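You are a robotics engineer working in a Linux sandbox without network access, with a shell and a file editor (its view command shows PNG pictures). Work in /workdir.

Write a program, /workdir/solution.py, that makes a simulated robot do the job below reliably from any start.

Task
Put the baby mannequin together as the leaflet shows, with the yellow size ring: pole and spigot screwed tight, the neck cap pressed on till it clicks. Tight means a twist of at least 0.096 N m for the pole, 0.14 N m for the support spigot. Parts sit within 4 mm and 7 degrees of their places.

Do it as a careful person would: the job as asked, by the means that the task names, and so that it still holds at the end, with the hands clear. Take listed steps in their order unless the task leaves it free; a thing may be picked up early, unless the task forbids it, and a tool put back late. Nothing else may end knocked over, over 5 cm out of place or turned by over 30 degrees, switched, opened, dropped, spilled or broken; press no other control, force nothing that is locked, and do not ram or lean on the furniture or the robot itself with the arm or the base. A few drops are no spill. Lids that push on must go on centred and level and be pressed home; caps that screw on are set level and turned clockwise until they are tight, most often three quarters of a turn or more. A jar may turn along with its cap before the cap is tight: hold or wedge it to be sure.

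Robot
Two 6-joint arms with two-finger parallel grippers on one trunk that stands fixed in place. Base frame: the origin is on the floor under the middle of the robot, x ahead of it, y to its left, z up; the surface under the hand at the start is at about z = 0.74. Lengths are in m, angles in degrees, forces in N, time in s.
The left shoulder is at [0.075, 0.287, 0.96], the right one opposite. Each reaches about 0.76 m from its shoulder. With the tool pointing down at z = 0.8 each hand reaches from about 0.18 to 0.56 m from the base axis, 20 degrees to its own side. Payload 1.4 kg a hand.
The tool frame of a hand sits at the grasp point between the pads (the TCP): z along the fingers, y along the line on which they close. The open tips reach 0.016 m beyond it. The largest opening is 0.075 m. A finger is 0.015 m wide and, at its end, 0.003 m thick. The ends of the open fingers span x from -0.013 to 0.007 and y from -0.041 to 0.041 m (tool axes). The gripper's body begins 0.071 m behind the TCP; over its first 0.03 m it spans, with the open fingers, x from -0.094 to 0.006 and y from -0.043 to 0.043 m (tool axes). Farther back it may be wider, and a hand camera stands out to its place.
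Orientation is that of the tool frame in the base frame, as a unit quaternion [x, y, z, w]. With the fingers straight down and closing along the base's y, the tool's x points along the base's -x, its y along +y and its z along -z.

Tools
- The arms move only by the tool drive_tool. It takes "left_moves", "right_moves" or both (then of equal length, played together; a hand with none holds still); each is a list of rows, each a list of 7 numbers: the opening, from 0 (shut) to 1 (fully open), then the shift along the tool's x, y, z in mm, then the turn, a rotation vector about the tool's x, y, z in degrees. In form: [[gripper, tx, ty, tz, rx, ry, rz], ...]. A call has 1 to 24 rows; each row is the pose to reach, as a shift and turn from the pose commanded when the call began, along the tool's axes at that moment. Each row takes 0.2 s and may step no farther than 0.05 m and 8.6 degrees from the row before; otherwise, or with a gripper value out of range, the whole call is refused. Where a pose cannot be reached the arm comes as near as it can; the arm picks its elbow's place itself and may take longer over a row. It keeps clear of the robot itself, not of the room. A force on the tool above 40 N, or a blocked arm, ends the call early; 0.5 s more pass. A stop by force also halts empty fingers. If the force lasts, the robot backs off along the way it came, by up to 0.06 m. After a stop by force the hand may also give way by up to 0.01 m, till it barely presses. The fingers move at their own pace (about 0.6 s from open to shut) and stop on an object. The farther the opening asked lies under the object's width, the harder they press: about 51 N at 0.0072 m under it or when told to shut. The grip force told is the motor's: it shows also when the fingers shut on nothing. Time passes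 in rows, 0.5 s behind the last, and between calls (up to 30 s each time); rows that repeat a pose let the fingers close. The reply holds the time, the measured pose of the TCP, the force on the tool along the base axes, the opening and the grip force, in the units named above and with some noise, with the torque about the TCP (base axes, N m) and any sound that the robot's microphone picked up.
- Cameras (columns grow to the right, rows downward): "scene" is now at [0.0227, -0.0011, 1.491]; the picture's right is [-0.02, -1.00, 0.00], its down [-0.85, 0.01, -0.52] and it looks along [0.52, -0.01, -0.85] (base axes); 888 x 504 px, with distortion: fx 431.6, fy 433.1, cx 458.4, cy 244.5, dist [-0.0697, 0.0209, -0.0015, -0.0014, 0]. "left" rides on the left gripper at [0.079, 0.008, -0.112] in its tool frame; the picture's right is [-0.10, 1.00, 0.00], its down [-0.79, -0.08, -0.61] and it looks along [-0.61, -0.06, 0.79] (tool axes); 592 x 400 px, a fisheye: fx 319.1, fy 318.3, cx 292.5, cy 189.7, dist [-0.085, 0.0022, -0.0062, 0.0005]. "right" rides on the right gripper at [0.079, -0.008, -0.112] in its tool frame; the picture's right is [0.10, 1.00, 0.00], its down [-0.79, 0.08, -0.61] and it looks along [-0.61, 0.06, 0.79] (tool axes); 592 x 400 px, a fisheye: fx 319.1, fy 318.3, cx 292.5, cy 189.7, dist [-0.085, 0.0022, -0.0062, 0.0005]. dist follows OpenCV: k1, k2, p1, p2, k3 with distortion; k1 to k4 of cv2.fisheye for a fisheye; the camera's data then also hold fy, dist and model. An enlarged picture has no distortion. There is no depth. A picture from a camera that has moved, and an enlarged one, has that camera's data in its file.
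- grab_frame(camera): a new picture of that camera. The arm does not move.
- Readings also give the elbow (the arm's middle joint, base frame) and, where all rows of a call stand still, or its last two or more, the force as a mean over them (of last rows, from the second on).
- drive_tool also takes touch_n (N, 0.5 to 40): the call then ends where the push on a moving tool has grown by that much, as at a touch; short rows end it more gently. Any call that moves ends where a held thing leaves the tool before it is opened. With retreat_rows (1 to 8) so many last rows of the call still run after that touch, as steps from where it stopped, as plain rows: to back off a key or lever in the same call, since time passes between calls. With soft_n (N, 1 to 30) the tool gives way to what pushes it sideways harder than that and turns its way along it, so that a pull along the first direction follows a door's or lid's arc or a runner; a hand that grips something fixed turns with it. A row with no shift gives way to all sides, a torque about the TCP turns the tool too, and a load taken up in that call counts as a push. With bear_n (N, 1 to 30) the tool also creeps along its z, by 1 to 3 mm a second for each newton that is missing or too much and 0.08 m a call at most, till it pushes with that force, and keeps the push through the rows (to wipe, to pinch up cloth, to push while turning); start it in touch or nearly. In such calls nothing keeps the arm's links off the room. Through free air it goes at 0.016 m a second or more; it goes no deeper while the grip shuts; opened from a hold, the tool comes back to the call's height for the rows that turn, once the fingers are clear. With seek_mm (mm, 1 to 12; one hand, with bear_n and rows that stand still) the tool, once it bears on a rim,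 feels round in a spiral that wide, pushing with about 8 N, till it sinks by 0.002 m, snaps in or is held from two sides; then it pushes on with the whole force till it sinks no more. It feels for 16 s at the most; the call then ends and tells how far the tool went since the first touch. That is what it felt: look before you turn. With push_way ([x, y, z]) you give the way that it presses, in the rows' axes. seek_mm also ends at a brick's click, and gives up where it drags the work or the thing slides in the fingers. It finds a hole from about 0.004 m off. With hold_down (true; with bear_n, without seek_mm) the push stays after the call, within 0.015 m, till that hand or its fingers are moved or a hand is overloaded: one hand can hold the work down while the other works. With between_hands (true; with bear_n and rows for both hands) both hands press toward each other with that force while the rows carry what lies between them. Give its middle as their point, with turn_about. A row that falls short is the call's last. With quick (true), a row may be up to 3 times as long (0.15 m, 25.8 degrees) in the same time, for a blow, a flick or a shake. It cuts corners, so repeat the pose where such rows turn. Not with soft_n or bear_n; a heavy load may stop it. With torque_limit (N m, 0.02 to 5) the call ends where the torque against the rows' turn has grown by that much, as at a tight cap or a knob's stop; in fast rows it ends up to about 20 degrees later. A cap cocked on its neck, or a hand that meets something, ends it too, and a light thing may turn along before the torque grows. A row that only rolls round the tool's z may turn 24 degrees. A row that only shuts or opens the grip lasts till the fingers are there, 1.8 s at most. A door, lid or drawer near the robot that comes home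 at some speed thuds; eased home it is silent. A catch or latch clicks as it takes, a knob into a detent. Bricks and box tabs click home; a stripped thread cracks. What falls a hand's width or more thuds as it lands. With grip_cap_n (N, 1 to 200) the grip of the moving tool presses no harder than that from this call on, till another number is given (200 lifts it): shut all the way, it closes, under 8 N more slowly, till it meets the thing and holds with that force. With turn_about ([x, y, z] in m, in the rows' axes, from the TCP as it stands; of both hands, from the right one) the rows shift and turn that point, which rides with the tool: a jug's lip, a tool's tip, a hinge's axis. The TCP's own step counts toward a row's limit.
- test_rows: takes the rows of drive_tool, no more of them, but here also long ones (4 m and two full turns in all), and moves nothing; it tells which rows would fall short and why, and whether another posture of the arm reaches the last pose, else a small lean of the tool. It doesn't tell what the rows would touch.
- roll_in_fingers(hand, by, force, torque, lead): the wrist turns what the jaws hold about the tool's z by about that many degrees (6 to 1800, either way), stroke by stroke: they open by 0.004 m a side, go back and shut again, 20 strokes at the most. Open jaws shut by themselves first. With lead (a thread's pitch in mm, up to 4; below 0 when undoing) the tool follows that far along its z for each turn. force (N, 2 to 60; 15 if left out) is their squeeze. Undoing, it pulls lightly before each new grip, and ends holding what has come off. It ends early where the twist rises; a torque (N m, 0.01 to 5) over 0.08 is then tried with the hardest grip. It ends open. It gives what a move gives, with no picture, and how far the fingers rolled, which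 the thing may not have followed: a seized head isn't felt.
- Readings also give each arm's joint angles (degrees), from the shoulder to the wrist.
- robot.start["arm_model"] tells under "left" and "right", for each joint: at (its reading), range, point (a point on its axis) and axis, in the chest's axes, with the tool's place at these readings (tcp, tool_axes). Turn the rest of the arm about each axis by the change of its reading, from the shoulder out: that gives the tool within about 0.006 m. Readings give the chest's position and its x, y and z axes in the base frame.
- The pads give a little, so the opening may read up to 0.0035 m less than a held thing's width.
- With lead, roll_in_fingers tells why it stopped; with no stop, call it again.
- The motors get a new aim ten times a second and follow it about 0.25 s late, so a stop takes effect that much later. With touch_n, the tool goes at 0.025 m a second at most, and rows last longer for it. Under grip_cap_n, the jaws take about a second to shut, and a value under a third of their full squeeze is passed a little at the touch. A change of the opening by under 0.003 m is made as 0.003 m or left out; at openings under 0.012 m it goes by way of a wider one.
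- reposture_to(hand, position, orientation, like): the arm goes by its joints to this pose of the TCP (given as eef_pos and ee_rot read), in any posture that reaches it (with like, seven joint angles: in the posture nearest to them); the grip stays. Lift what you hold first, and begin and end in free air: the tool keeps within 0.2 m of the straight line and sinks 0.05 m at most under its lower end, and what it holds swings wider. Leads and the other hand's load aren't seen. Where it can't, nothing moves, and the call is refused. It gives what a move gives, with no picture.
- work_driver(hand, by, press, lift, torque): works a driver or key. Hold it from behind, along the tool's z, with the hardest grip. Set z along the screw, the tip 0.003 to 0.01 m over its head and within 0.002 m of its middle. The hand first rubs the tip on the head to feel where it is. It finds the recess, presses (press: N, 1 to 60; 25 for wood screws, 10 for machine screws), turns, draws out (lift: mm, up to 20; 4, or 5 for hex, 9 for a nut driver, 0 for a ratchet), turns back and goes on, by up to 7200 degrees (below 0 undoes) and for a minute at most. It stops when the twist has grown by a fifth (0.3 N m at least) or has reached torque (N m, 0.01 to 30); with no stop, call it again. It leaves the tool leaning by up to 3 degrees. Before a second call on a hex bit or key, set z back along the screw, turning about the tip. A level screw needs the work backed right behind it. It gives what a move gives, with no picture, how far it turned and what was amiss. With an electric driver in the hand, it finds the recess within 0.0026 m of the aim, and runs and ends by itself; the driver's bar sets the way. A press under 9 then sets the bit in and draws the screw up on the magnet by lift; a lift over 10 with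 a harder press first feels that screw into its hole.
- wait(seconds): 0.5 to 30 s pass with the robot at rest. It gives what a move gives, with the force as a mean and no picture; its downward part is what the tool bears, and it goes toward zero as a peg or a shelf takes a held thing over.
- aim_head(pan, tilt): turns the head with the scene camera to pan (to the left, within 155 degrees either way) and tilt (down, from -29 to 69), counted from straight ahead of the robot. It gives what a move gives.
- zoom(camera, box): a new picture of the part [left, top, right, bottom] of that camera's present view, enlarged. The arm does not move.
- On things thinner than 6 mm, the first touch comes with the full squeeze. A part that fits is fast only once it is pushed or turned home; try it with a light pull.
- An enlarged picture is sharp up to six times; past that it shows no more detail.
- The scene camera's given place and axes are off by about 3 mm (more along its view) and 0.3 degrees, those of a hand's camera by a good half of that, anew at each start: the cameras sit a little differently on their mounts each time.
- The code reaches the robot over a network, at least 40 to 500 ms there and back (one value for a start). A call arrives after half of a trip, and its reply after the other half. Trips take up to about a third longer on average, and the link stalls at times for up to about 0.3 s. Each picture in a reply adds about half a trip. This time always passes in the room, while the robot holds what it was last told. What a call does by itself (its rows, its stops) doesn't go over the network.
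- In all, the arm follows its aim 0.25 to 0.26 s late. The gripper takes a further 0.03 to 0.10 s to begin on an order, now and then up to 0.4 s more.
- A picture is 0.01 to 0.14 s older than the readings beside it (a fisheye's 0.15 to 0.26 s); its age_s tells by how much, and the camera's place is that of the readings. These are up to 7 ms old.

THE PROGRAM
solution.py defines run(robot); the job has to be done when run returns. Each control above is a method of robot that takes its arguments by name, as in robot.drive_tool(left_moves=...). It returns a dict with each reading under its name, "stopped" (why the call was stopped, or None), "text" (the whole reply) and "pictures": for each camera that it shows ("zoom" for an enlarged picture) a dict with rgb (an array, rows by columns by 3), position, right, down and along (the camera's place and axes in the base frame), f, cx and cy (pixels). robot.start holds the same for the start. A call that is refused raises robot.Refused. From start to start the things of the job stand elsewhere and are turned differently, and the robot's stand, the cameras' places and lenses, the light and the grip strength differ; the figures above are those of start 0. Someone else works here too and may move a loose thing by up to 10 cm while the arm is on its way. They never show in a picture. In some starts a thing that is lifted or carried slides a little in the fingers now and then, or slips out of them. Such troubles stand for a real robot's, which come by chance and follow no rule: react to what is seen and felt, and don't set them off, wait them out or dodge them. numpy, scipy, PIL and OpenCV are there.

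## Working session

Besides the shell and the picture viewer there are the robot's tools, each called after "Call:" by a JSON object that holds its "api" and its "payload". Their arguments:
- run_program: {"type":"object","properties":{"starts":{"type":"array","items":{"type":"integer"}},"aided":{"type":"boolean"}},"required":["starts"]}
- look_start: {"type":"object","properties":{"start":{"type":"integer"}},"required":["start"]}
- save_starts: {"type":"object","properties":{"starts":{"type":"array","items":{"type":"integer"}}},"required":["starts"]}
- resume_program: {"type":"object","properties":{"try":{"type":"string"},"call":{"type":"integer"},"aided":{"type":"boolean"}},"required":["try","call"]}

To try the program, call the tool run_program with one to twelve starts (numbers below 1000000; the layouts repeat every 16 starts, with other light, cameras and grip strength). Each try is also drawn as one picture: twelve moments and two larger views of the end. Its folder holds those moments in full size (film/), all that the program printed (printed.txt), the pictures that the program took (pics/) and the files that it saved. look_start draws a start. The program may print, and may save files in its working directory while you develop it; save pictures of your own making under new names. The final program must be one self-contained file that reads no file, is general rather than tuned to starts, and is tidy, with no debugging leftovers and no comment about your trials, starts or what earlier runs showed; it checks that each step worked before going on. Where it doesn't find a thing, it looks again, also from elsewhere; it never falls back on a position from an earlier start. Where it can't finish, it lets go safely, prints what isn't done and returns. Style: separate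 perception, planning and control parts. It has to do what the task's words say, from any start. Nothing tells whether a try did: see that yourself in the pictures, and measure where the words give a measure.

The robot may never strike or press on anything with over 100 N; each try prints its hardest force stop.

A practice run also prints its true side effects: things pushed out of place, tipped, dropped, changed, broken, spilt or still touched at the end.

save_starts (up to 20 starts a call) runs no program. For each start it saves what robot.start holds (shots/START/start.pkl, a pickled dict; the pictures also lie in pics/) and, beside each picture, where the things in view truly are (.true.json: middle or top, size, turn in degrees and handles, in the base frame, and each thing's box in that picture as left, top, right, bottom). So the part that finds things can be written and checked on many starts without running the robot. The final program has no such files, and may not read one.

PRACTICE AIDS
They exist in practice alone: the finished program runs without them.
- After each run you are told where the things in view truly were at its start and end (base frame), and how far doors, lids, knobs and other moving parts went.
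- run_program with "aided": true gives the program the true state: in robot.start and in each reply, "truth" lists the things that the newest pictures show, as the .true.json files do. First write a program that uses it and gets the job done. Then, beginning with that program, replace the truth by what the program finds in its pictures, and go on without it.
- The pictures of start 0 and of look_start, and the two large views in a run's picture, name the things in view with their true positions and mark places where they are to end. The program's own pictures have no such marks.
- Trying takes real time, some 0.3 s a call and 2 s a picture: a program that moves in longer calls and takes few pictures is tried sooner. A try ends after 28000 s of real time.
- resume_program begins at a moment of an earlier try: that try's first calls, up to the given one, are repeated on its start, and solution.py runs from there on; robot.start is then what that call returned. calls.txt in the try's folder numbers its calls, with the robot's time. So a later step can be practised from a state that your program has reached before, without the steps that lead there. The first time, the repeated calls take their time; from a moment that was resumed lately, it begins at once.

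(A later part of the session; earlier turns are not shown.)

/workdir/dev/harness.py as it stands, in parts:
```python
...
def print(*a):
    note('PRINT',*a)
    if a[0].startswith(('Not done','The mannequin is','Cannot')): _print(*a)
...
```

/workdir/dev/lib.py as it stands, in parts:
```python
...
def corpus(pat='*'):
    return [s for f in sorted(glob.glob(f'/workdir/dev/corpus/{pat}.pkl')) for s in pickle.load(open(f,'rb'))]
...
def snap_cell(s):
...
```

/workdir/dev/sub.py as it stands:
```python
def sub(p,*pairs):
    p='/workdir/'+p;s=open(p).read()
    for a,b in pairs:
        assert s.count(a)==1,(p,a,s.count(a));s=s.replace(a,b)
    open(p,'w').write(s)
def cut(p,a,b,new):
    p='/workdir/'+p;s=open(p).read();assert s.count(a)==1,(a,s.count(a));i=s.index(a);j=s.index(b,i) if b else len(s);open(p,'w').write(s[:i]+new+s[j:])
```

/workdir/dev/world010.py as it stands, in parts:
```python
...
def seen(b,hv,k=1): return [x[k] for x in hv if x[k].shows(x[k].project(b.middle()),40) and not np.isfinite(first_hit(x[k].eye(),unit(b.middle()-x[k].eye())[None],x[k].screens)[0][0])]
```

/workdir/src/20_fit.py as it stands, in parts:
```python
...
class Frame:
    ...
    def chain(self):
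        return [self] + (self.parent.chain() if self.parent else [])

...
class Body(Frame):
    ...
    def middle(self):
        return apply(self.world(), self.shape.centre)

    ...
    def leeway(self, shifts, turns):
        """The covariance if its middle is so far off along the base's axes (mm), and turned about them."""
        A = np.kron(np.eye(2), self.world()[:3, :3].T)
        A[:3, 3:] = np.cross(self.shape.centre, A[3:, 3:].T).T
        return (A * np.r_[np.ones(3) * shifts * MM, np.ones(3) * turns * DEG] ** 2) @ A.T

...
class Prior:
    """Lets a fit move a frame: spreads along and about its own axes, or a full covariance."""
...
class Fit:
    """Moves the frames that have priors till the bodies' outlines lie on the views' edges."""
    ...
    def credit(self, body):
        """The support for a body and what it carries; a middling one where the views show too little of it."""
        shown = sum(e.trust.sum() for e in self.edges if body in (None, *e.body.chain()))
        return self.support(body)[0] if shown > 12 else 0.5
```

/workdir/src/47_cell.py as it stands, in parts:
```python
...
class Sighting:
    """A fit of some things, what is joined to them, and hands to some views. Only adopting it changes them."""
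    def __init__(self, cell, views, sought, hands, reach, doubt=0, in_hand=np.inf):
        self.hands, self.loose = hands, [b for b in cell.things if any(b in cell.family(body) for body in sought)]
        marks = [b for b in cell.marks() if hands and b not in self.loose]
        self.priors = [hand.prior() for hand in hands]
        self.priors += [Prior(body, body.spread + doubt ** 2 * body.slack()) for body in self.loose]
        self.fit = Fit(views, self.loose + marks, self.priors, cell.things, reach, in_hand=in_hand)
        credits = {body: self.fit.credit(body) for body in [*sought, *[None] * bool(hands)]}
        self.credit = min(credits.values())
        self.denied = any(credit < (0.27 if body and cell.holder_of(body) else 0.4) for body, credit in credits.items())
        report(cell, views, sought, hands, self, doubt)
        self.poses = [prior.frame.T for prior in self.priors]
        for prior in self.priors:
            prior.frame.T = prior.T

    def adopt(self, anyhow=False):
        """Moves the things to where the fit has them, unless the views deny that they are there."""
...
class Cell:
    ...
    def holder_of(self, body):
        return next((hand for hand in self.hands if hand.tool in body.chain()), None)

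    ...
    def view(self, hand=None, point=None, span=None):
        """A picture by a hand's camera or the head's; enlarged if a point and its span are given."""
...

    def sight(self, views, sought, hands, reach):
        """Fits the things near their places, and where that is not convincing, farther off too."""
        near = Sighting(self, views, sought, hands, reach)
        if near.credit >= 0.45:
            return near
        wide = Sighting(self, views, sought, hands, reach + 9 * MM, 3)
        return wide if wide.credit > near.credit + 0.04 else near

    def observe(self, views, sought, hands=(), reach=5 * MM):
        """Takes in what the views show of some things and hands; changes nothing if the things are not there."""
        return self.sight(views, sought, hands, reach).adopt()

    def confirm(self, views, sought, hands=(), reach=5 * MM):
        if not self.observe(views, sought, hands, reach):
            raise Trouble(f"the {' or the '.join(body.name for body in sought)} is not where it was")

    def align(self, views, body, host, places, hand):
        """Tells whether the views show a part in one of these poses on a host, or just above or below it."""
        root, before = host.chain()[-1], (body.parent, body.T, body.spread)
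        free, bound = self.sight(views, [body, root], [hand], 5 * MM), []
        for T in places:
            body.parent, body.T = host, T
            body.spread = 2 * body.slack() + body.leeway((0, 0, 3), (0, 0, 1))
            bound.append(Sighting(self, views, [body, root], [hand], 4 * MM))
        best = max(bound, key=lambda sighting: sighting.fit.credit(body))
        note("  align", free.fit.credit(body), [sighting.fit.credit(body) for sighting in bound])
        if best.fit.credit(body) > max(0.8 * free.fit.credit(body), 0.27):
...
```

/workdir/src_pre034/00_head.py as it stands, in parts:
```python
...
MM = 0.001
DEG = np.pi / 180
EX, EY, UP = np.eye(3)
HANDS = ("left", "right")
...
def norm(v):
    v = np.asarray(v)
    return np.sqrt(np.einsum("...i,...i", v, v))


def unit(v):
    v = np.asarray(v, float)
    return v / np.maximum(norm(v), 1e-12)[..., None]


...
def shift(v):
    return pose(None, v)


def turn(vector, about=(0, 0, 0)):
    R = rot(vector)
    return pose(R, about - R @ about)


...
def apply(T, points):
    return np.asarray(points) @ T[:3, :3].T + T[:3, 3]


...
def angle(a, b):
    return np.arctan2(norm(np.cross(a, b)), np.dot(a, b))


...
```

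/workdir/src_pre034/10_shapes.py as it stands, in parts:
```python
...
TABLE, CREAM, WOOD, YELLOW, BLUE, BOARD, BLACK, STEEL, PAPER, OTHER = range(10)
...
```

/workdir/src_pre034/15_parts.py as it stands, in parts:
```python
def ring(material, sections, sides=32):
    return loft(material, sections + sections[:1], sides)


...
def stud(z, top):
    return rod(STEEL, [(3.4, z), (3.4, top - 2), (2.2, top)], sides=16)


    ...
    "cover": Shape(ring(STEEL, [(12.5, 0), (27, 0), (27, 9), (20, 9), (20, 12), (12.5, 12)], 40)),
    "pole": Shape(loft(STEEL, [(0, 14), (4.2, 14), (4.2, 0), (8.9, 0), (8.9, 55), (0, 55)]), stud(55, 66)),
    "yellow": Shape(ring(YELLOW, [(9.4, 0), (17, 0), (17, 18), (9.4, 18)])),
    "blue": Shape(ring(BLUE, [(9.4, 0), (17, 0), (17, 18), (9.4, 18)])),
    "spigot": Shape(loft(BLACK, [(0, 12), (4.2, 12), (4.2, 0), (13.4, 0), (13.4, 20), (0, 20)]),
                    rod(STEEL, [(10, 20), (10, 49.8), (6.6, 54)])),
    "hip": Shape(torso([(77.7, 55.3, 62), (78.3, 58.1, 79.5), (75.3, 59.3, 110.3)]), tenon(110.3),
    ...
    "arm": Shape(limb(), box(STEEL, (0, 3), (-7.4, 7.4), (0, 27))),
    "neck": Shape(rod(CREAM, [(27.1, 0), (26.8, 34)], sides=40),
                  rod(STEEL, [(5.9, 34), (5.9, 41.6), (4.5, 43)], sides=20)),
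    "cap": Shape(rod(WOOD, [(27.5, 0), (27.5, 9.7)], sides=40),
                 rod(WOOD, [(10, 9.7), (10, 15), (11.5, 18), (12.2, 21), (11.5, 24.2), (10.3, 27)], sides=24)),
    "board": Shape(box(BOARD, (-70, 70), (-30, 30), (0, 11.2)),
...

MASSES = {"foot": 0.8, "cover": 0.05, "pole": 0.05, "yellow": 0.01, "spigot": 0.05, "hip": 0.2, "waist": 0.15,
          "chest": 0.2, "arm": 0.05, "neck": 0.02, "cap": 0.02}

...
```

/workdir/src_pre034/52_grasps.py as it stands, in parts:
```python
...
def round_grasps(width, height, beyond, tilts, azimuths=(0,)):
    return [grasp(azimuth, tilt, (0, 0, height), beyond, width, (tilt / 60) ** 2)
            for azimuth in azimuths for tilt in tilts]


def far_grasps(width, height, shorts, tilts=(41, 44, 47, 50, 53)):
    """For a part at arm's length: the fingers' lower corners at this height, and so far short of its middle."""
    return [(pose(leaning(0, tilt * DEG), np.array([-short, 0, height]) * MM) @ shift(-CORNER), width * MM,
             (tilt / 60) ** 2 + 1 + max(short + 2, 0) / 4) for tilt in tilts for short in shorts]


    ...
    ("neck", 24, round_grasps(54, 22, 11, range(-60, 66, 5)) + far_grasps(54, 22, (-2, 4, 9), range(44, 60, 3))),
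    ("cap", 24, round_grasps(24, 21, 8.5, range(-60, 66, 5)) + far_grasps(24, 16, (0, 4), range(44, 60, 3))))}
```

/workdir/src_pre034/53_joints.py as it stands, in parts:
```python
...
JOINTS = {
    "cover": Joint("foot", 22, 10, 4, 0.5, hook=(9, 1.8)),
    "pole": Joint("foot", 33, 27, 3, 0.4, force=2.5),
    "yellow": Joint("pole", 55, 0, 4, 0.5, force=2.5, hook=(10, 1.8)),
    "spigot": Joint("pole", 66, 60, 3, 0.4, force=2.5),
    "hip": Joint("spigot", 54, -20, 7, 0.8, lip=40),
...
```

View /tmp/a.png

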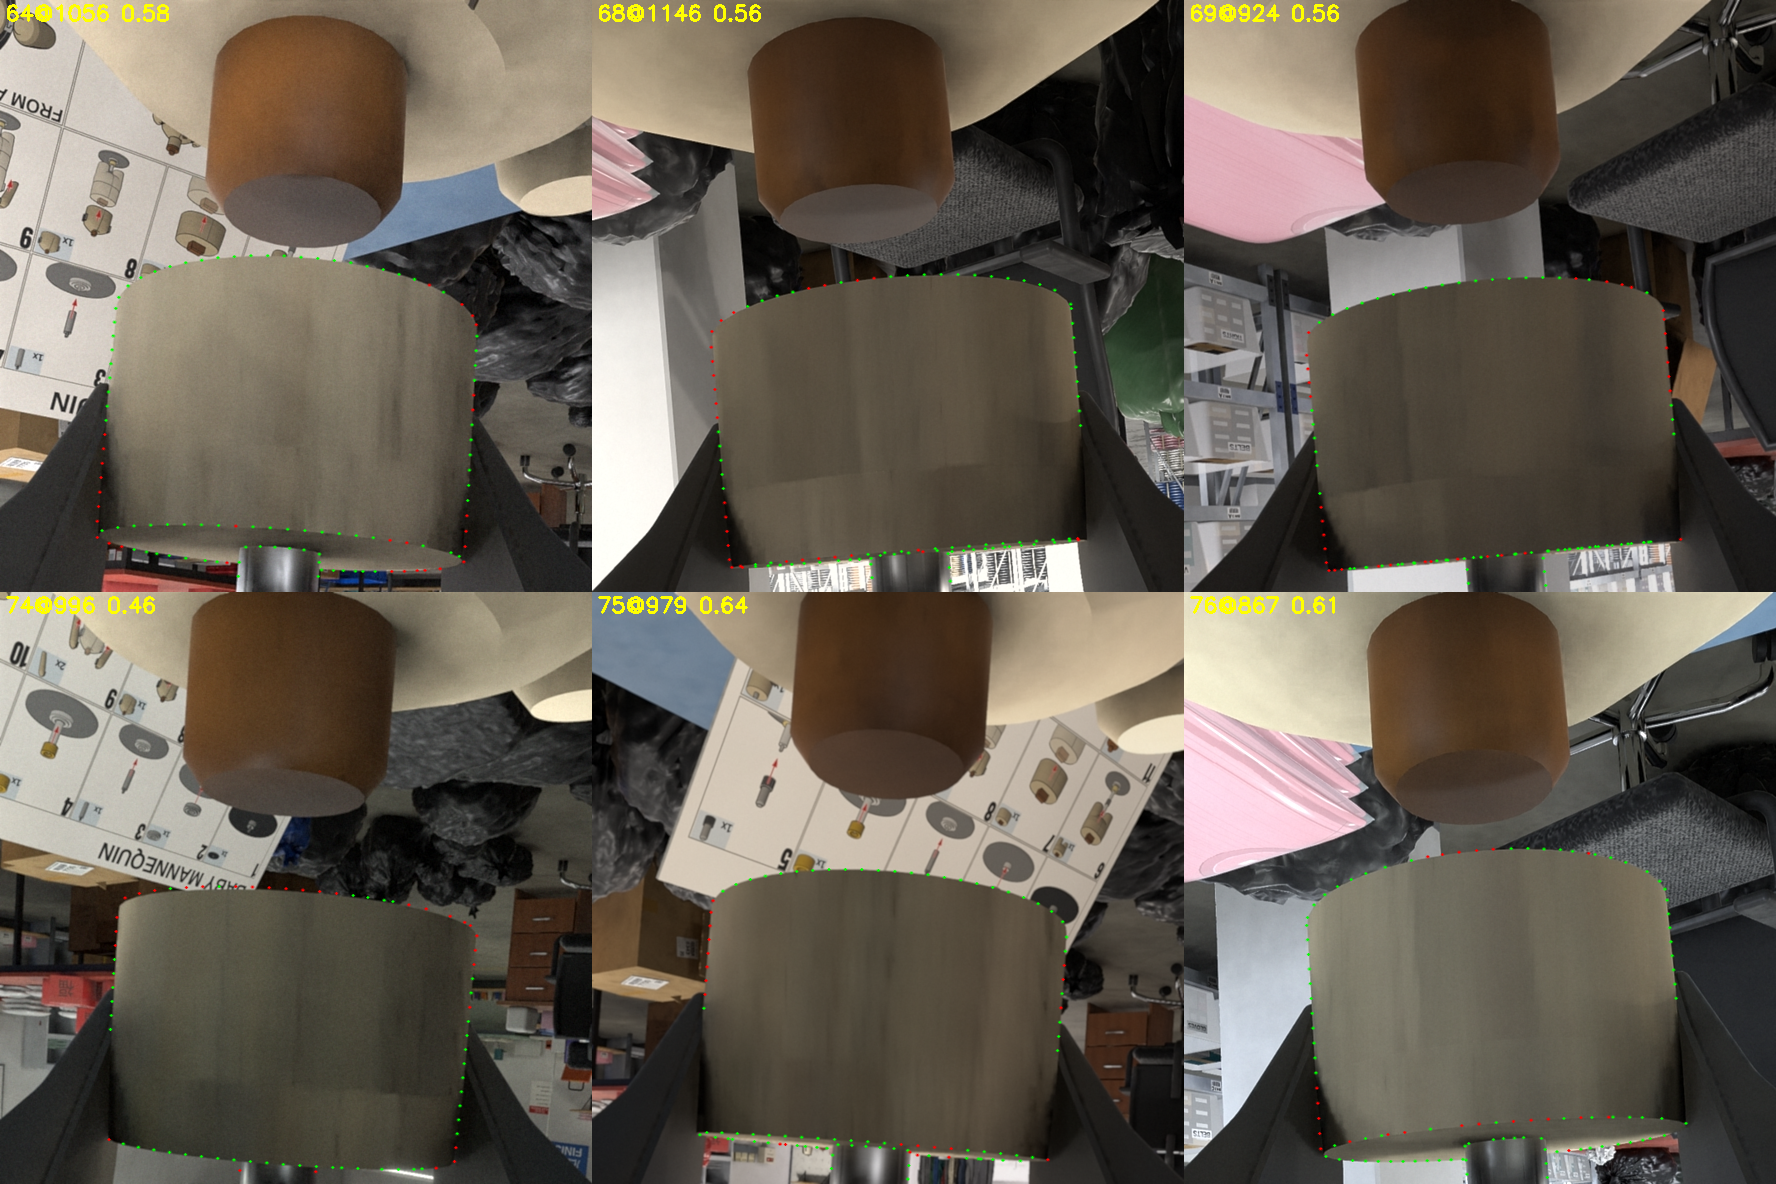

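```bash
cd /workdir && export OMP_NUM_THREADS=1 OPENBLAS_NUM_THREADS=1; python - <<'EOF'
import sys;sys.path.insert(0,'dev')
from sub import *
sub('src/15_parts.py',
("[(3.4, z), (3.4, top - 2), (2.2, top)]","[(3.9, z), (3.9, top - 1.6), (3.05, top)]"),
("(8.9, 0), (8.9, 55), (0, 55)]), stud(55, 66))","(9, 0), (9, 55), (0, 55)]), stud(55, 66))"),
("ring(YELLOW, [(9.4, 0), (17, 0), (17, 18), (9.4, 18)])","ring(YELLOW, [(9.5, 0), (17, 0), (17, 18), (9.5, 18)])"),
("ring(BLUE, [(9.4, 0), (17, 0), (17, 18), (9.4, 18)])","ring(BLUE, [(9.5, 0), (17, 0), (17, 18), (9.5, 18)])"),
("(13.4, 0), (13.4, 20), (0, 20)]),","(13.55, 0), (13.55, 19.8), (0, 19.8)]),"),
("[(10, 20), (10, 49.8), (6.6, 54)]","[(10, 19.8), (10, 49.6), (7.05, 53.7)]"),
("[(27.1, 0), (26.8, 34)]","[(27.15, 0), (27, 34)]"),
("[(5.9, 34), (5.9, 41.6), (4.5, 43)]","[(5.9, 34), (5.9, 41), (4.5, 43)]"),
("[(27.5, 0), (27.5, 9.7)]","[(27.6, 0), (27.6, 10)]"),
("[(10, 9.7), (10, 15), (11.5, 18), (12.2, 21), (11.5, 24.2), (10.3, 27)]","[(11.8, 10), (6.8, 13.8), (11.1, 18), (11.1, 25), (9.1, 26.7)]"),
('''MASSES = {"foot": 0.8, "cover": 0.05, "pole": 0.05, "yellow": 0.01, "spigot": 0.05, "hip": 0.2, "waist": 0.15,
          "chest": 0.2, "arm": 0.05, "neck": 0.02, "cap": 0.02}''','''MASSES = {"foot": 1.35, "cover": 0.05, "pole": 0.09, "yellow": 0.015, "spigot": 0.08, "hip": 0.28, "waist": 0.15,
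          "chest": 0.38, "arm": 0.05, "neck": 0.03, "cap": 0.02}'''))
sub('src/52_grasps.py',("round_grasps(24, 21, 8.5, range(-60, 66, 5)) + far_grasps(24, 16,","round_grasps(22.5, 21.5, 8.5, range(-60, 66, 5)) + far_grasps(22.5, 16,"))
cut('src/47_cell.py','    def sight(self','    def observe(','''    def sight(self, views, sought, hands, reach):
        """Fits the things near their places, and where that is not convincing, farther off too."""
        best = Sighting(self, views, sought, hands, reach, in_hand=1.5 * MM)
        held = [hand.load for hand in self.hands if hand.load in sought]
        trials = [(0.7, lambda: Sighting(self, views, sought, hands, reach, 1))] * len(held)
        trials += [(0.6, lambda: self.slid(views, body, sought, hands, reach)) for body in held]
        trials += [(0.45, lambda: Sighting(self, views, sought, hands, reach + 9 * MM, 3))]
        for enough, trial in trials:
            if best.worth < enough:
                best = max(best, trial(), key=lambda sighting: sighting.worth + 0.04 * (sighting is best))
        return best

    def slid(self, views, body, sought, hands, reach):
        """The sighting of a part that has slid down in the fingers or swung in them."""
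        before, offers, tool = body.T, [], body.chain()[-1]
        down, own = unit(-tool.T[2, :3] * (1, 0, 1)), [view for view in views if view.parent is tool]
        for length, swung in itertools.product(np.arange(0, 21, 4) * MM, np.array([0, -11, 11]) * DEG):
            body.T = shift(down * length) @ turn(EY * swung) @ before
            fit = Fit(own, [body], [Prior(body, body.leeway(2, 4))], self.things, 3 * MM, 90)
            offers.append((fit.credit(body) - length, body.T))
        body.T = max(offers, key=lambda offer: offer[0])[1]
        sighting = Sighting(self, views, sought, hands, reach, 1, 1.5 * MM)
        body.T = before
        return sighting

''')
sub('src/47_cell.py',("        self.credit = min(credits.values())\n","        self.worth = min(credit + 0.2 * (not (body and cell.holder_of(body)) and any(map(cell.holder_of, sought)))\n                         for body, credit in credits.items())\n"))
EOF
cat > dev/slideeval.py <<'EOF'
# injects slides into corpus snapshots: does sight() recover the pose found without the slide?
import sys;sys.path.insert(0,'/workdir/dev')
from lib import *
import collections
def note(*a): pass
rng=np.random.default_rng(int(sys.argv[1]));seen=Counter();S=collections.defaultdict(list)
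for s in corpus():
    held=[i for i in s['sought'] if s['things'][i][3] in HANDS]
    if not held or len(s['sought'])<2: continue
    name=s['things'][held[0]][0];seen[s['run'],name]+=1
    if seen[s['run'],name]>1 or sys.argv[2:] and name not in sys.argv[2:]: continue
    c,views,sought,hands=snap_cell(s);b=c.things[held[0]];sp=b.spread.copy()
    t=time.time();sg=c.sight(views,sought,hands,s['reach']);sg.adopt();t0=time.time()-t;T=b.T.copy();w0=sg.worth;own=sg.fit.credit(b)
    e=[(x.middle()-t[0])/MM for x,t in zip(sought,s['truth'])];msg=f"{s['run'][-2:]} {s['n']} {name} w{w0:.2f} own{own:.2f} t{t0:.1f} err{(e[0]-e[1]).round(1)}"
    for kind in range(2):
        c,views,sought,hands=snap_cell(s);b=c.things[held[0]];down=unit(-b.parent.T[2,:3]*(1,0,1))
        L,a=(rng.uniform(2,18)*MM,rng.normal(0,2)*DEG) if kind==0 else (rng.uniform(-1,3)*MM,rng.uniform(3,12)*DEG*rng.choice([-1,1]))
        b.T=turn(-EY*a)@shift(-down*L)@T;t=time.time();sg=c.sight(views,sought,hands,s['reach']);ok=sg.adopt()
        lip=JOINTS[name].lip;d=norm(apply(b.T,lip)-apply(T,lip))/MM;r=angle(b.T[:3,2],T[:3,2])/DEG
        msg+=f" | {L/MM:.0f}mm {a/DEG:.0f}d -> {d:.1f}/{r:.1f} w{sg.worth:.2f} t{time.time()-t:.0f}{'' if ok else ' DENIED'}{' BAD'*int(d>2 or r>3)}";S[name].append(d>2 or r>3)
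    print(msg,flush=True)
print({k:f'{sum(v)}/{len(v)}' for k,v in S.items()})
EOF
(python dev/slideeval.py 0 pole spigot yellow cover cap neck > /tmp/s1.txt 2>&1 &  python dev/slideeval.py 0 hip waist chest arm > /tmp/s2.txt 2>&1; wait); sort -k3,3 -s /tmp/s1.txt; sort -k3,3 -s /tmp/s2.txt
```

```text
{'cover': '0/18', 'pole': '5/16', 'yellow': '0/16', 'spigot': '0/16', 'neck': '1/16', 'cap': '0/16'}
64 1097 cap w0.66 own0.66 t0.6 err[-0.1  1.1 -0.3] | 12mm 2d -> 0.0/0.0 w0.66 t2 | 1mm 12d -> 0.1/0.0 w0.64 t1
68 1214 cap w0.67 own0.67 t0.6 err[ 1.9  0.4 -1.3] | 15mm -2d -> 0.1/0.0 w0.69 t1 | 3mm 4d -> 0.1/0.1 w0.68 t1
69 1011 cap w0.66 own0.66 t0.7 err[ 1.7  0.6 -1.3] | 18mm -1d -> 0.2/0.1 w0.67 t2 | 1mm 10d -> 0.1/0.0 w0.66 t1
74 1070 cap w0.62 own0.62 t0.6 err[ 0.5 -0.4  0.2] | 3mm 1d -> 0.1/0.0 w0.61 t0 | 1mm 3d -> 0.9/0.1 w0.60 t1
75 1026 cap w0.65 own0.65 t0.8 err[ 2.   1.2 -2.9] | 9mm 3d -> 0.1/0.0 w0.66 t2 | 2mm 12d -> 0.0/0.0 w0.66 t1
76 942 cap w0.71 own0.71 t0.3 err[ 1.7  0.8 -1.2] | 10mm 1d -> 0.0/0.0 w0.71 t2 | 2mm 6d -> 0.1/0.1 w0.70 t0
77 1069 cap w0.73 own0.73 t0.3 err[ 2.1  1.  -3.2] | 11mm 3d -> 0.0/0.0 w0.73 t2 | 1mm -8d -> 0.0/0.0 w0.73 t1
79 1136 cap w0.65 own0.65 t0.6 err[ 1.6  0.1 -0.9] | 17mm -0d -> 0.2/0.1 w0.65 t1 | 3mm 4d -> 0.1/0.1 w0.64 t1
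64 84 cover w0.66 own0.66 t0.7 err[-0.6 -0.7  0.5] | 12mm -0d -> 0.0/0.0 w0.67 t2 | -1mm -3d -> 0.0/0.0 w0.67 t1
68 143 cover w0.76 own0.76 t0.3 err[-0.9 -0.3 -0.6] | 18mm -1d -> 0.2/0.1 w0.76 t2 | 2mm 9d -> 0.3/0.1 w0.75 t1
69 95 cover w0.73 own0.73 t0.3 err[-1.   0.3 -0.4] | 7mm 1d -> 0.0/0.0 w0.73 t1 | 1mm 10d -> 0.0/0.0 w0.72 t1
71 89 cover w0.77 own0.77 t0.2 err[-0.1 -0.2  0.6] | 10mm 0d -> 0.0/0.0 w0.77 t2 | 2mm -7d -> 0.0/0.0 w0.77 t1
74 94 cover w0.69 own0.69 t0.7 err[ 0.4  0.1 -0.1] | 13mm 1d -> 0.0/0.1 w0.69 t2 | -1mm 10d -> 0.0/0.1 w0.69 t1
75 61 cover w0.69 own0.69 t0.8 err[-0.3  0.6  0.1] | 2mm -0d -> 0.1/0.0 w0.69 t1 | 1mm 11d -> 0.1/0.0 w0.69 t2
76 88 cover w0.69 own0.69 t0.8 err[ 0.4  0.4 -1. ] | 11mm -5d -> 0.0/0.0 w0.69 t2 | 2mm -4d -> 0.1/0.1 w0.69 t1
77 85 cover w0.72 own0.72 t0.4 err[-0.3 -0.1 -0.8] | 16mm -0d -> 0.0/0.0 w0.72 t2 | 1mm -6d -> 0.1/0.0 w0.72 t0
79 88 cover w0.74 own0.74 t0.3 err[0.3 0.8 0.2] | 18mm 2d -> 0.0/0.0 w0.74 t2 | -1mm -10d -> 0.0/0.0 w0.73 t2
64 1056 neck w0.65 own0.65 t0.6 err[-0.7  0.8  0.4] | 7mm 2d -> 0.0/0.0 w0.65 t1 | -1mm -4d -> 0.0/0.0 w0.64 t1
68 1146 neck w0.62 own0.62 t0.6 err[ 0.7 -0.2 -1.1] | 16mm 3d -> 0.0/0.1 w0.63 t1 | 1mm -4d -> 0.1/0.3 w0.57 t1
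69 924 neck w0.64 own0.64 t0.5 err[ 1.6  1.  -0.1] | 9mm -1d -> 0.3/0.6 w0.60 t1 | 1mm 7d -> 0.0/0.0 w0.64 t1
74 996 neck w0.51 own0.51 t1.2 err[-0.3 -1.  -0.3] | 6mm -2d -> 5.0/3.2 w0.46 t1 BAD | 1mm 11d -> 0.1/0.1 w0.49 t1
75 979 neck w0.67 own0.67 t0.6 err[ 1.1  1.6 -2. ] | 11mm -2d -> 0.1/0.0 w0.68 t2 | 1mm 6d -> 0.0/0.0 w0.66 t1
76 867 neck w0.67 own0.67 t0.7 err[ 1.6  0.3 -0.8] | 16mm 1d -> 0.0/0.0 w0.68 t2 | 1mm -7d -> 0.1/0.0 w0.69 t1
77 1001 neck w0.60 own0.60 t1.6 err[ 1.1 -0.8 -1.8] | 5mm -0d -> 0.0/0.0 w0.60 t2 | 3mm 8d -> 0.1/0.0 w0.60 t2
79 1090 neck w0.57 own0.57 t1.4 err[-0.4 -0.3 -0.8] | 3mm 0d -> 0.2/0.9 w0.54 t1 | 2mm 7d -> 1.9/1.3 w0.61 t1
64 132 pole w0.63 own0.63 t0.7 err[-1.3 -1.1  2.4] | 17mm 3d -> 1.1/0.1 w0.61 t2 | 2mm 8d -> 1.6/0.7 w0.64 t1
68 234 pole w0.78 own0.78 t0.3 err[-0.8  0.  -0.6] | 4mm 1d -> 0.1/0.0 w0.78 t0 | 1mm -6d -> 0.0/0.0 w0.75 t0
69 163 pole w0.77 own0.77 t0.3 err[0.1 0.2 1.1] | 3mm -1d -> 1.0/0.2 w0.70 t1 | -0mm -4d -> 0.4/0.1 w0.73 t1
74 278 pole w0.79 own0.79 t0.3 err[0.7 0.6 0.2] | 17mm 3d -> 0.1/0.1 w0.76 t1 | -1mm -11d -> 0.1/0.3 w0.80 t1
75 110 pole w0.69 own0.69 t0.8 err[-0.3  0.8  1.5] | 3mm 3d -> 2.4/0.9 w0.60 t1 BAD | -1mm -6d -> 3.6/3.5 w0.64 t2 BAD
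76 175 pole w0.68 own0.68 t0.6 err[ 1.3  0.7 -1.3] | 9mm 1d -> 0.2/0.0 w0.68 t2 | -1mm 10d -> 5.5/9.3 w0.61 t1 BAD
77 141 pole w0.81 own0.81 t0.3 err[ 0.4 -0.  -0.8] | 18mm 2d -> 1.6/3.5 w0.81 t1 BAD | -0mm -11d -> 3.6/10.1 w0.75 t0 BAD
79 141 pole w0.78 own0.78 t0.3 err[-0.5  0.2 -0.7] | 18mm -3d -> 0.1/0.0 w0.79 t2 | 0mm -5d -> 0.1/0.1 w0.78 t0
64 585 spigot w0.71 own0.71 t0.6 err[-1.   0.6  1.3] | 14mm -1d -> 0.2/0.1 w0.71 t2 | 2mm -8d -> 0.3/0.1 w0.70 t1
68 437 spigot w0.63 own0.63 t0.9 err[-0.7  0.2 -0.6] | 7mm 3d -> 0.3/0.0 w0.62 t2 | 0mm 7d -> 0.4/0.1 w0.65 t1
69 430 spigot w0.79 own0.79 t0.2 err[ 0.1 -0.4 -0.3] | 8mm -4d -> 0.1/0.3 w0.78 t1 | 2mm 11d -> 0.2/0.3 w0.78 t1
74 518 spigot w0.74 own0.74 t0.3 err[-0.1  0.7  0.1] | 15mm -3d -> 0.0/0.1 w0.74 t1 | -0mm -10d -> 0.0/0.1 w0.74 t0
75 501 spigot w0.68 own0.68 t1.3 err[-0.2  0.7  0.6] | 16mm -2d -> 0.0/0.0 w0.68 t3 | -1mm 6d -> 0.0/0.0 w0.69 t1
76 368 spigot w0.73 own0.73 t0.6 err[ 0.6  1.1 -0.5] | 12mm 0d -> 0.1/0.1 w0.73 t2 | 2mm 11d -> 0.4/0.3 w0.73 t1
77 357 spigot w0.71 own0.71 t0.6 err[ 0.7  0.8 -0.7] | 16mm -4d -> 0.1/0.1 w0.68 t2 | -0mm -9d -> 0.1/0.1 w0.71 t3
79 406 spigot w0.71 own0.71 t0.5 err[-0.5 -0.1  1.2] | 3mm -1d -> 0.2/0.0 w0.69 t1 | 1mm 4d -> 0.3/0.1 w0.68 t1
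64 452 yellow w0.76 own0.76 t0.5 err[-0.7  0.5  0.6] | 17mm -1d -> 0.1/0.0 w0.75 t2 | -1mm 11d -> 0.0/0.1 w0.74 t0
68 381 yellow w0.81 own0.81 t0.5 err[-0.8 -0.4 -0.2] | 10mm -0d -> 0.0/0.0 w0.81 t2 | 3mm 6d -> 0.0/0.0 w0.81 t1
69 320 yellow w0.82 own0.82 t0.3 err[0.5 0.4 0.5] | 11mm 1d -> 0.0/0.1 w0.82 t2 | 2mm 5d -> 0.0/0.0 w0.83 t0
74 423 yellow w0.80 own0.80 t0.5 err[-0.4  1.1  0.4] | 17mm 0d -> 0.0/0.0 w0.81 t2 | 3mm 11d -> 0.1/0.0 w0.81 t1
75 441 yellow w0.71 own0.71 t0.5 err[-0.9  0.3 -0.3] | 17mm 2d -> 0.0/0.1 w0.70 t2 | 0mm -5d -> 0.1/0.1 w0.71 t1
76 319 yellow w0.83 own0.83 t0.4 err[-0.1  1.  -0.4] | 15mm -0d -> 0.0/0.0 w0.83 t2 | 0mm -4d -> 0.0/0.0 w0.83 t0
77 276 yellow w0.80 own0.80 t0.4 err[ 0.3 -0.2  0.3] | 13mm 1d -> 0.1/0.0 w0.80 t2 | 3mm 10d -> 0.0/0.0 w0.78 t2
79 283 yellow w0.80 own0.80 t0.5 err[-0.3 -0.5 -0.4] | 5mm -1d -> 0.1/0.0 w0.80 t1 | 1mm 12d -> 0.0/0.0 w0.80 t1
{'hip': '0/16', 'waist': '0/16', 'chest': '0/16', 'arm': '0/16'}
64 901 arm w0.59 own0.59 t1.5 err[-0.8 -0.3 -0.7] | 14mm -1d -> 0.1/0.0 w0.59 t2 | 2mm -8d -> 0.4/0.2 w0.57 t2
68 997 arm w0.56 own0.56 t1.4 err[ 0.7 -1.  -1. ] | 4mm 1d -> 1.1/0.6 w0.56 t1 | 1mm -6d -> 1.2/0.7 w0.56 t1
69 721 arm w0.62 own0.62 t0.6 err[ 1.1  0.8 -0.5] | 15mm -2d -> 0.5/0.3 w0.62 t1 | 3mm 4d -> 0.5/0.2 w0.63 t1
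74 835 arm w0.59 own0.59 t1.4 err[-0.6 -1.1  0.1] | 8mm -4d -> 0.2/0.1 w0.59 t1 | 2mm 11d -> 1.3/1.1 w0.55 t1
75 828 arm w0.58 own0.58 t1.3 err[0.6 1.3 0.7] | 13mm 1d -> 0.1/0.0 w0.56 t1 | -1mm 10d -> 0.1/0.1 w0.55 t1
76 715 arm w0.54 own0.54 t1.1 err[0.2 1.2 1.5] | 6mm -2d -> 1.9/0.3 w0.55 t1 | 1mm 11d -> 1.3/0.2 w0.55 t1
77 755 arm w0.62 own0.62 t0.6 err[1.6 0.6 0.2] | 17mm 2d -> 0.6/0.1 w0.64 t1 | 0mm -5d -> 0.5/0.2 w0.64 t1
79 914 arm w0.61 own0.61 t1.0 err[0.4 0.6 0.1] | 11mm -5d -> 0.1/0.0 w0.60 t1 | 2mm -4d -> 0.0/0.0 w0.61 t1
64 829 chest w0.66 own0.66 t0.8 err[-0.9  0.5 -0.1] | 17mm -1d -> 0.1/0.0 w0.66 t2 | -1mm 11d -> 0.0/0.0 w0.66 t1
68 870 chest w0.71 own0.71 t0.4 err[ 0.4 -0.3  0.1] | 18mm -1d -> 0.1/0.0 w0.70 t1 | 2mm 9d -> 0.1/0.0 w0.70 t1
69 666 chest w0.73 own0.73 t0.3 err[-0.6  0.7  0.1] | 16mm 3d -> 0.0/0.0 w0.73 t1 | 1mm -4d -> 0.2/0.3 w0.71 t0
74 744 chest w0.73 own0.73 t0.4 err[0.1 0.1 0.1] | 11mm 1d -> 0.0/0.0 w0.73 t1 | 2mm 5d -> 0.1/0.0 w0.73 t1
75 738 chest w0.74 own0.74 t0.4 err[ 0.3  0.5 -1. ] | 10mm 0d -> 0.0/0.0 w0.74 t1 | 2mm -7d -> 0.8/0.4 w0.61 t2
76 633 chest w0.67 own0.67 t0.5 err[ 0.   0.5 -0.1] | 15mm -3d -> 0.0/0.0 w0.68 t1 | -0mm -10d -> 0.0/0.0 w0.67 t1
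77 628 chest w0.67 own0.69 t0.5 err[ 1.5  0.3 -1.5] | 3mm 3d -> 0.0/0.0 w0.67 t0 | -1mm -6d -> 0.4/0.5 w0.65 t1
79 743 chest w0.71 own0.71 t0.4 err[0.2 0.6 0. ] | 9mm 3d -> 0.1/0.0 w0.72 t2 | 2mm 12d -> 0.0/0.0 w0.71 t2
64 729 hip w0.66 own0.66 t0.8 err[ 0.3  0.5 -0.1] | 12mm -0d -> 0.0/0.0 w0.66 t2 | -1mm -3d -> 0.0/0.0 w0.66 t1
68 696 hip w0.71 own0.71 t0.5 err[-0.2 -0.2 -0.2] | 7mm 2d -> 0.0/0.0 w0.72 t1 | -1mm -4d -> 0.0/0.0 w0.71 t0
69 563 hip w0.70 own0.70 t0.7 err[1.2 0.  0. ] | 10mm -0d -> 0.0/0.0 w0.70 t2 | 3mm 6d -> 0.1/0.1 w0.68 t1
74 646 hip w0.69 own0.69 t0.7 err[ 0.5  0.  -0.2] | 7mm 1d -> 0.0/0.0 w0.69 t1 | 1mm 10d -> 0.1/0.1 w0.69 t1
75 641 hip w0.67 own0.67 t0.8 err[ 0.6  0.1 -1. ] | 9mm -1d -> 0.0/0.0 w0.67 t2 | 1mm 7d -> 0.0/0.0 w0.68 t1
76 508 hip w0.67 own0.67 t0.8 err[0.5 0.3 0.6] | 17mm 3d -> 0.0/0.0 w0.67 t2 | -1mm -11d -> 0.0/0.0 w0.67 t1
77 503 hip w0.69 own0.69 t1.0 err[ 0.9 -0.2 -0.5] | 3mm 1d -> 0.0/0.0 w0.70 t1 | 1mm 3d -> 0.0/0.0 w0.69 t1
79 609 hip w0.70 own0.70 t0.4 err[ 0.3  0.6 -0.1] | 16mm -2d -> 0.0/0.0 w0.70 t2 | -1mm 6d -> 0.1/0.1 w0.69 t1
64 780 waist w0.69 own0.69 t0.8 err[-0.9  0.1 -0.2] | 17mm 3d -> 0.0/0.0 w0.69 t2 | 2mm 8d -> 0.0/0.0 w0.69 t1
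68 822 waist w0.79 own0.79 t0.4 err[0.1 0.1 0.3] | 12mm 2d -> 0.0/0.0 w0.79 t1 | 1mm 12d -> 0.0/0.0 w0.79 t1
69 612 waist w0.77 own0.77 t0.3 err[ 0.2  0.2 -0.5] | 7mm 3d -> 0.0/0.0 w0.77 t1 | 0mm 7d -> 0.0/0.0 w0.77 t0
74 697 waist w0.66 own0.66 t0.6 err[-0.4  0.2 -0.2] | 3mm -1d -> 0.0/0.0 w0.65 t1 | -0mm -4d -> 0.0/0.0 w0.66 t1
75 695 waist w0.74 own0.74 t0.3 err[-0.2  0.6  0.1] | 18mm -1d -> 0.0/0.0 w0.74 t1 | 1mm 10d -> 0.0/0.0 w0.74 t1
76 588 waist w0.77 own0.77 t0.3 err[-0.   0.1 -0. ] | 17mm 0d -> 0.0/0.0 w0.77 t1 | 3mm 11d -> 0.0/0.0 w0.77 t0
77 550 waist w0.71 own0.71 t0.3 err[ 0.4 -0.5 -0.3] | 2mm -0d -> 0.0/0.0 w0.71 t1 | 1mm 11d -> 0.0/0.0 w0.71 t1
79 660 waist w0.77 own0.77 t1.3 err[ 0.2  0.8 -1. ] | 11mm -2d -> 0.0/0.0 w0.77 t1 | 1mm 6d -> 0.0/0.0 w0.77 t1
```

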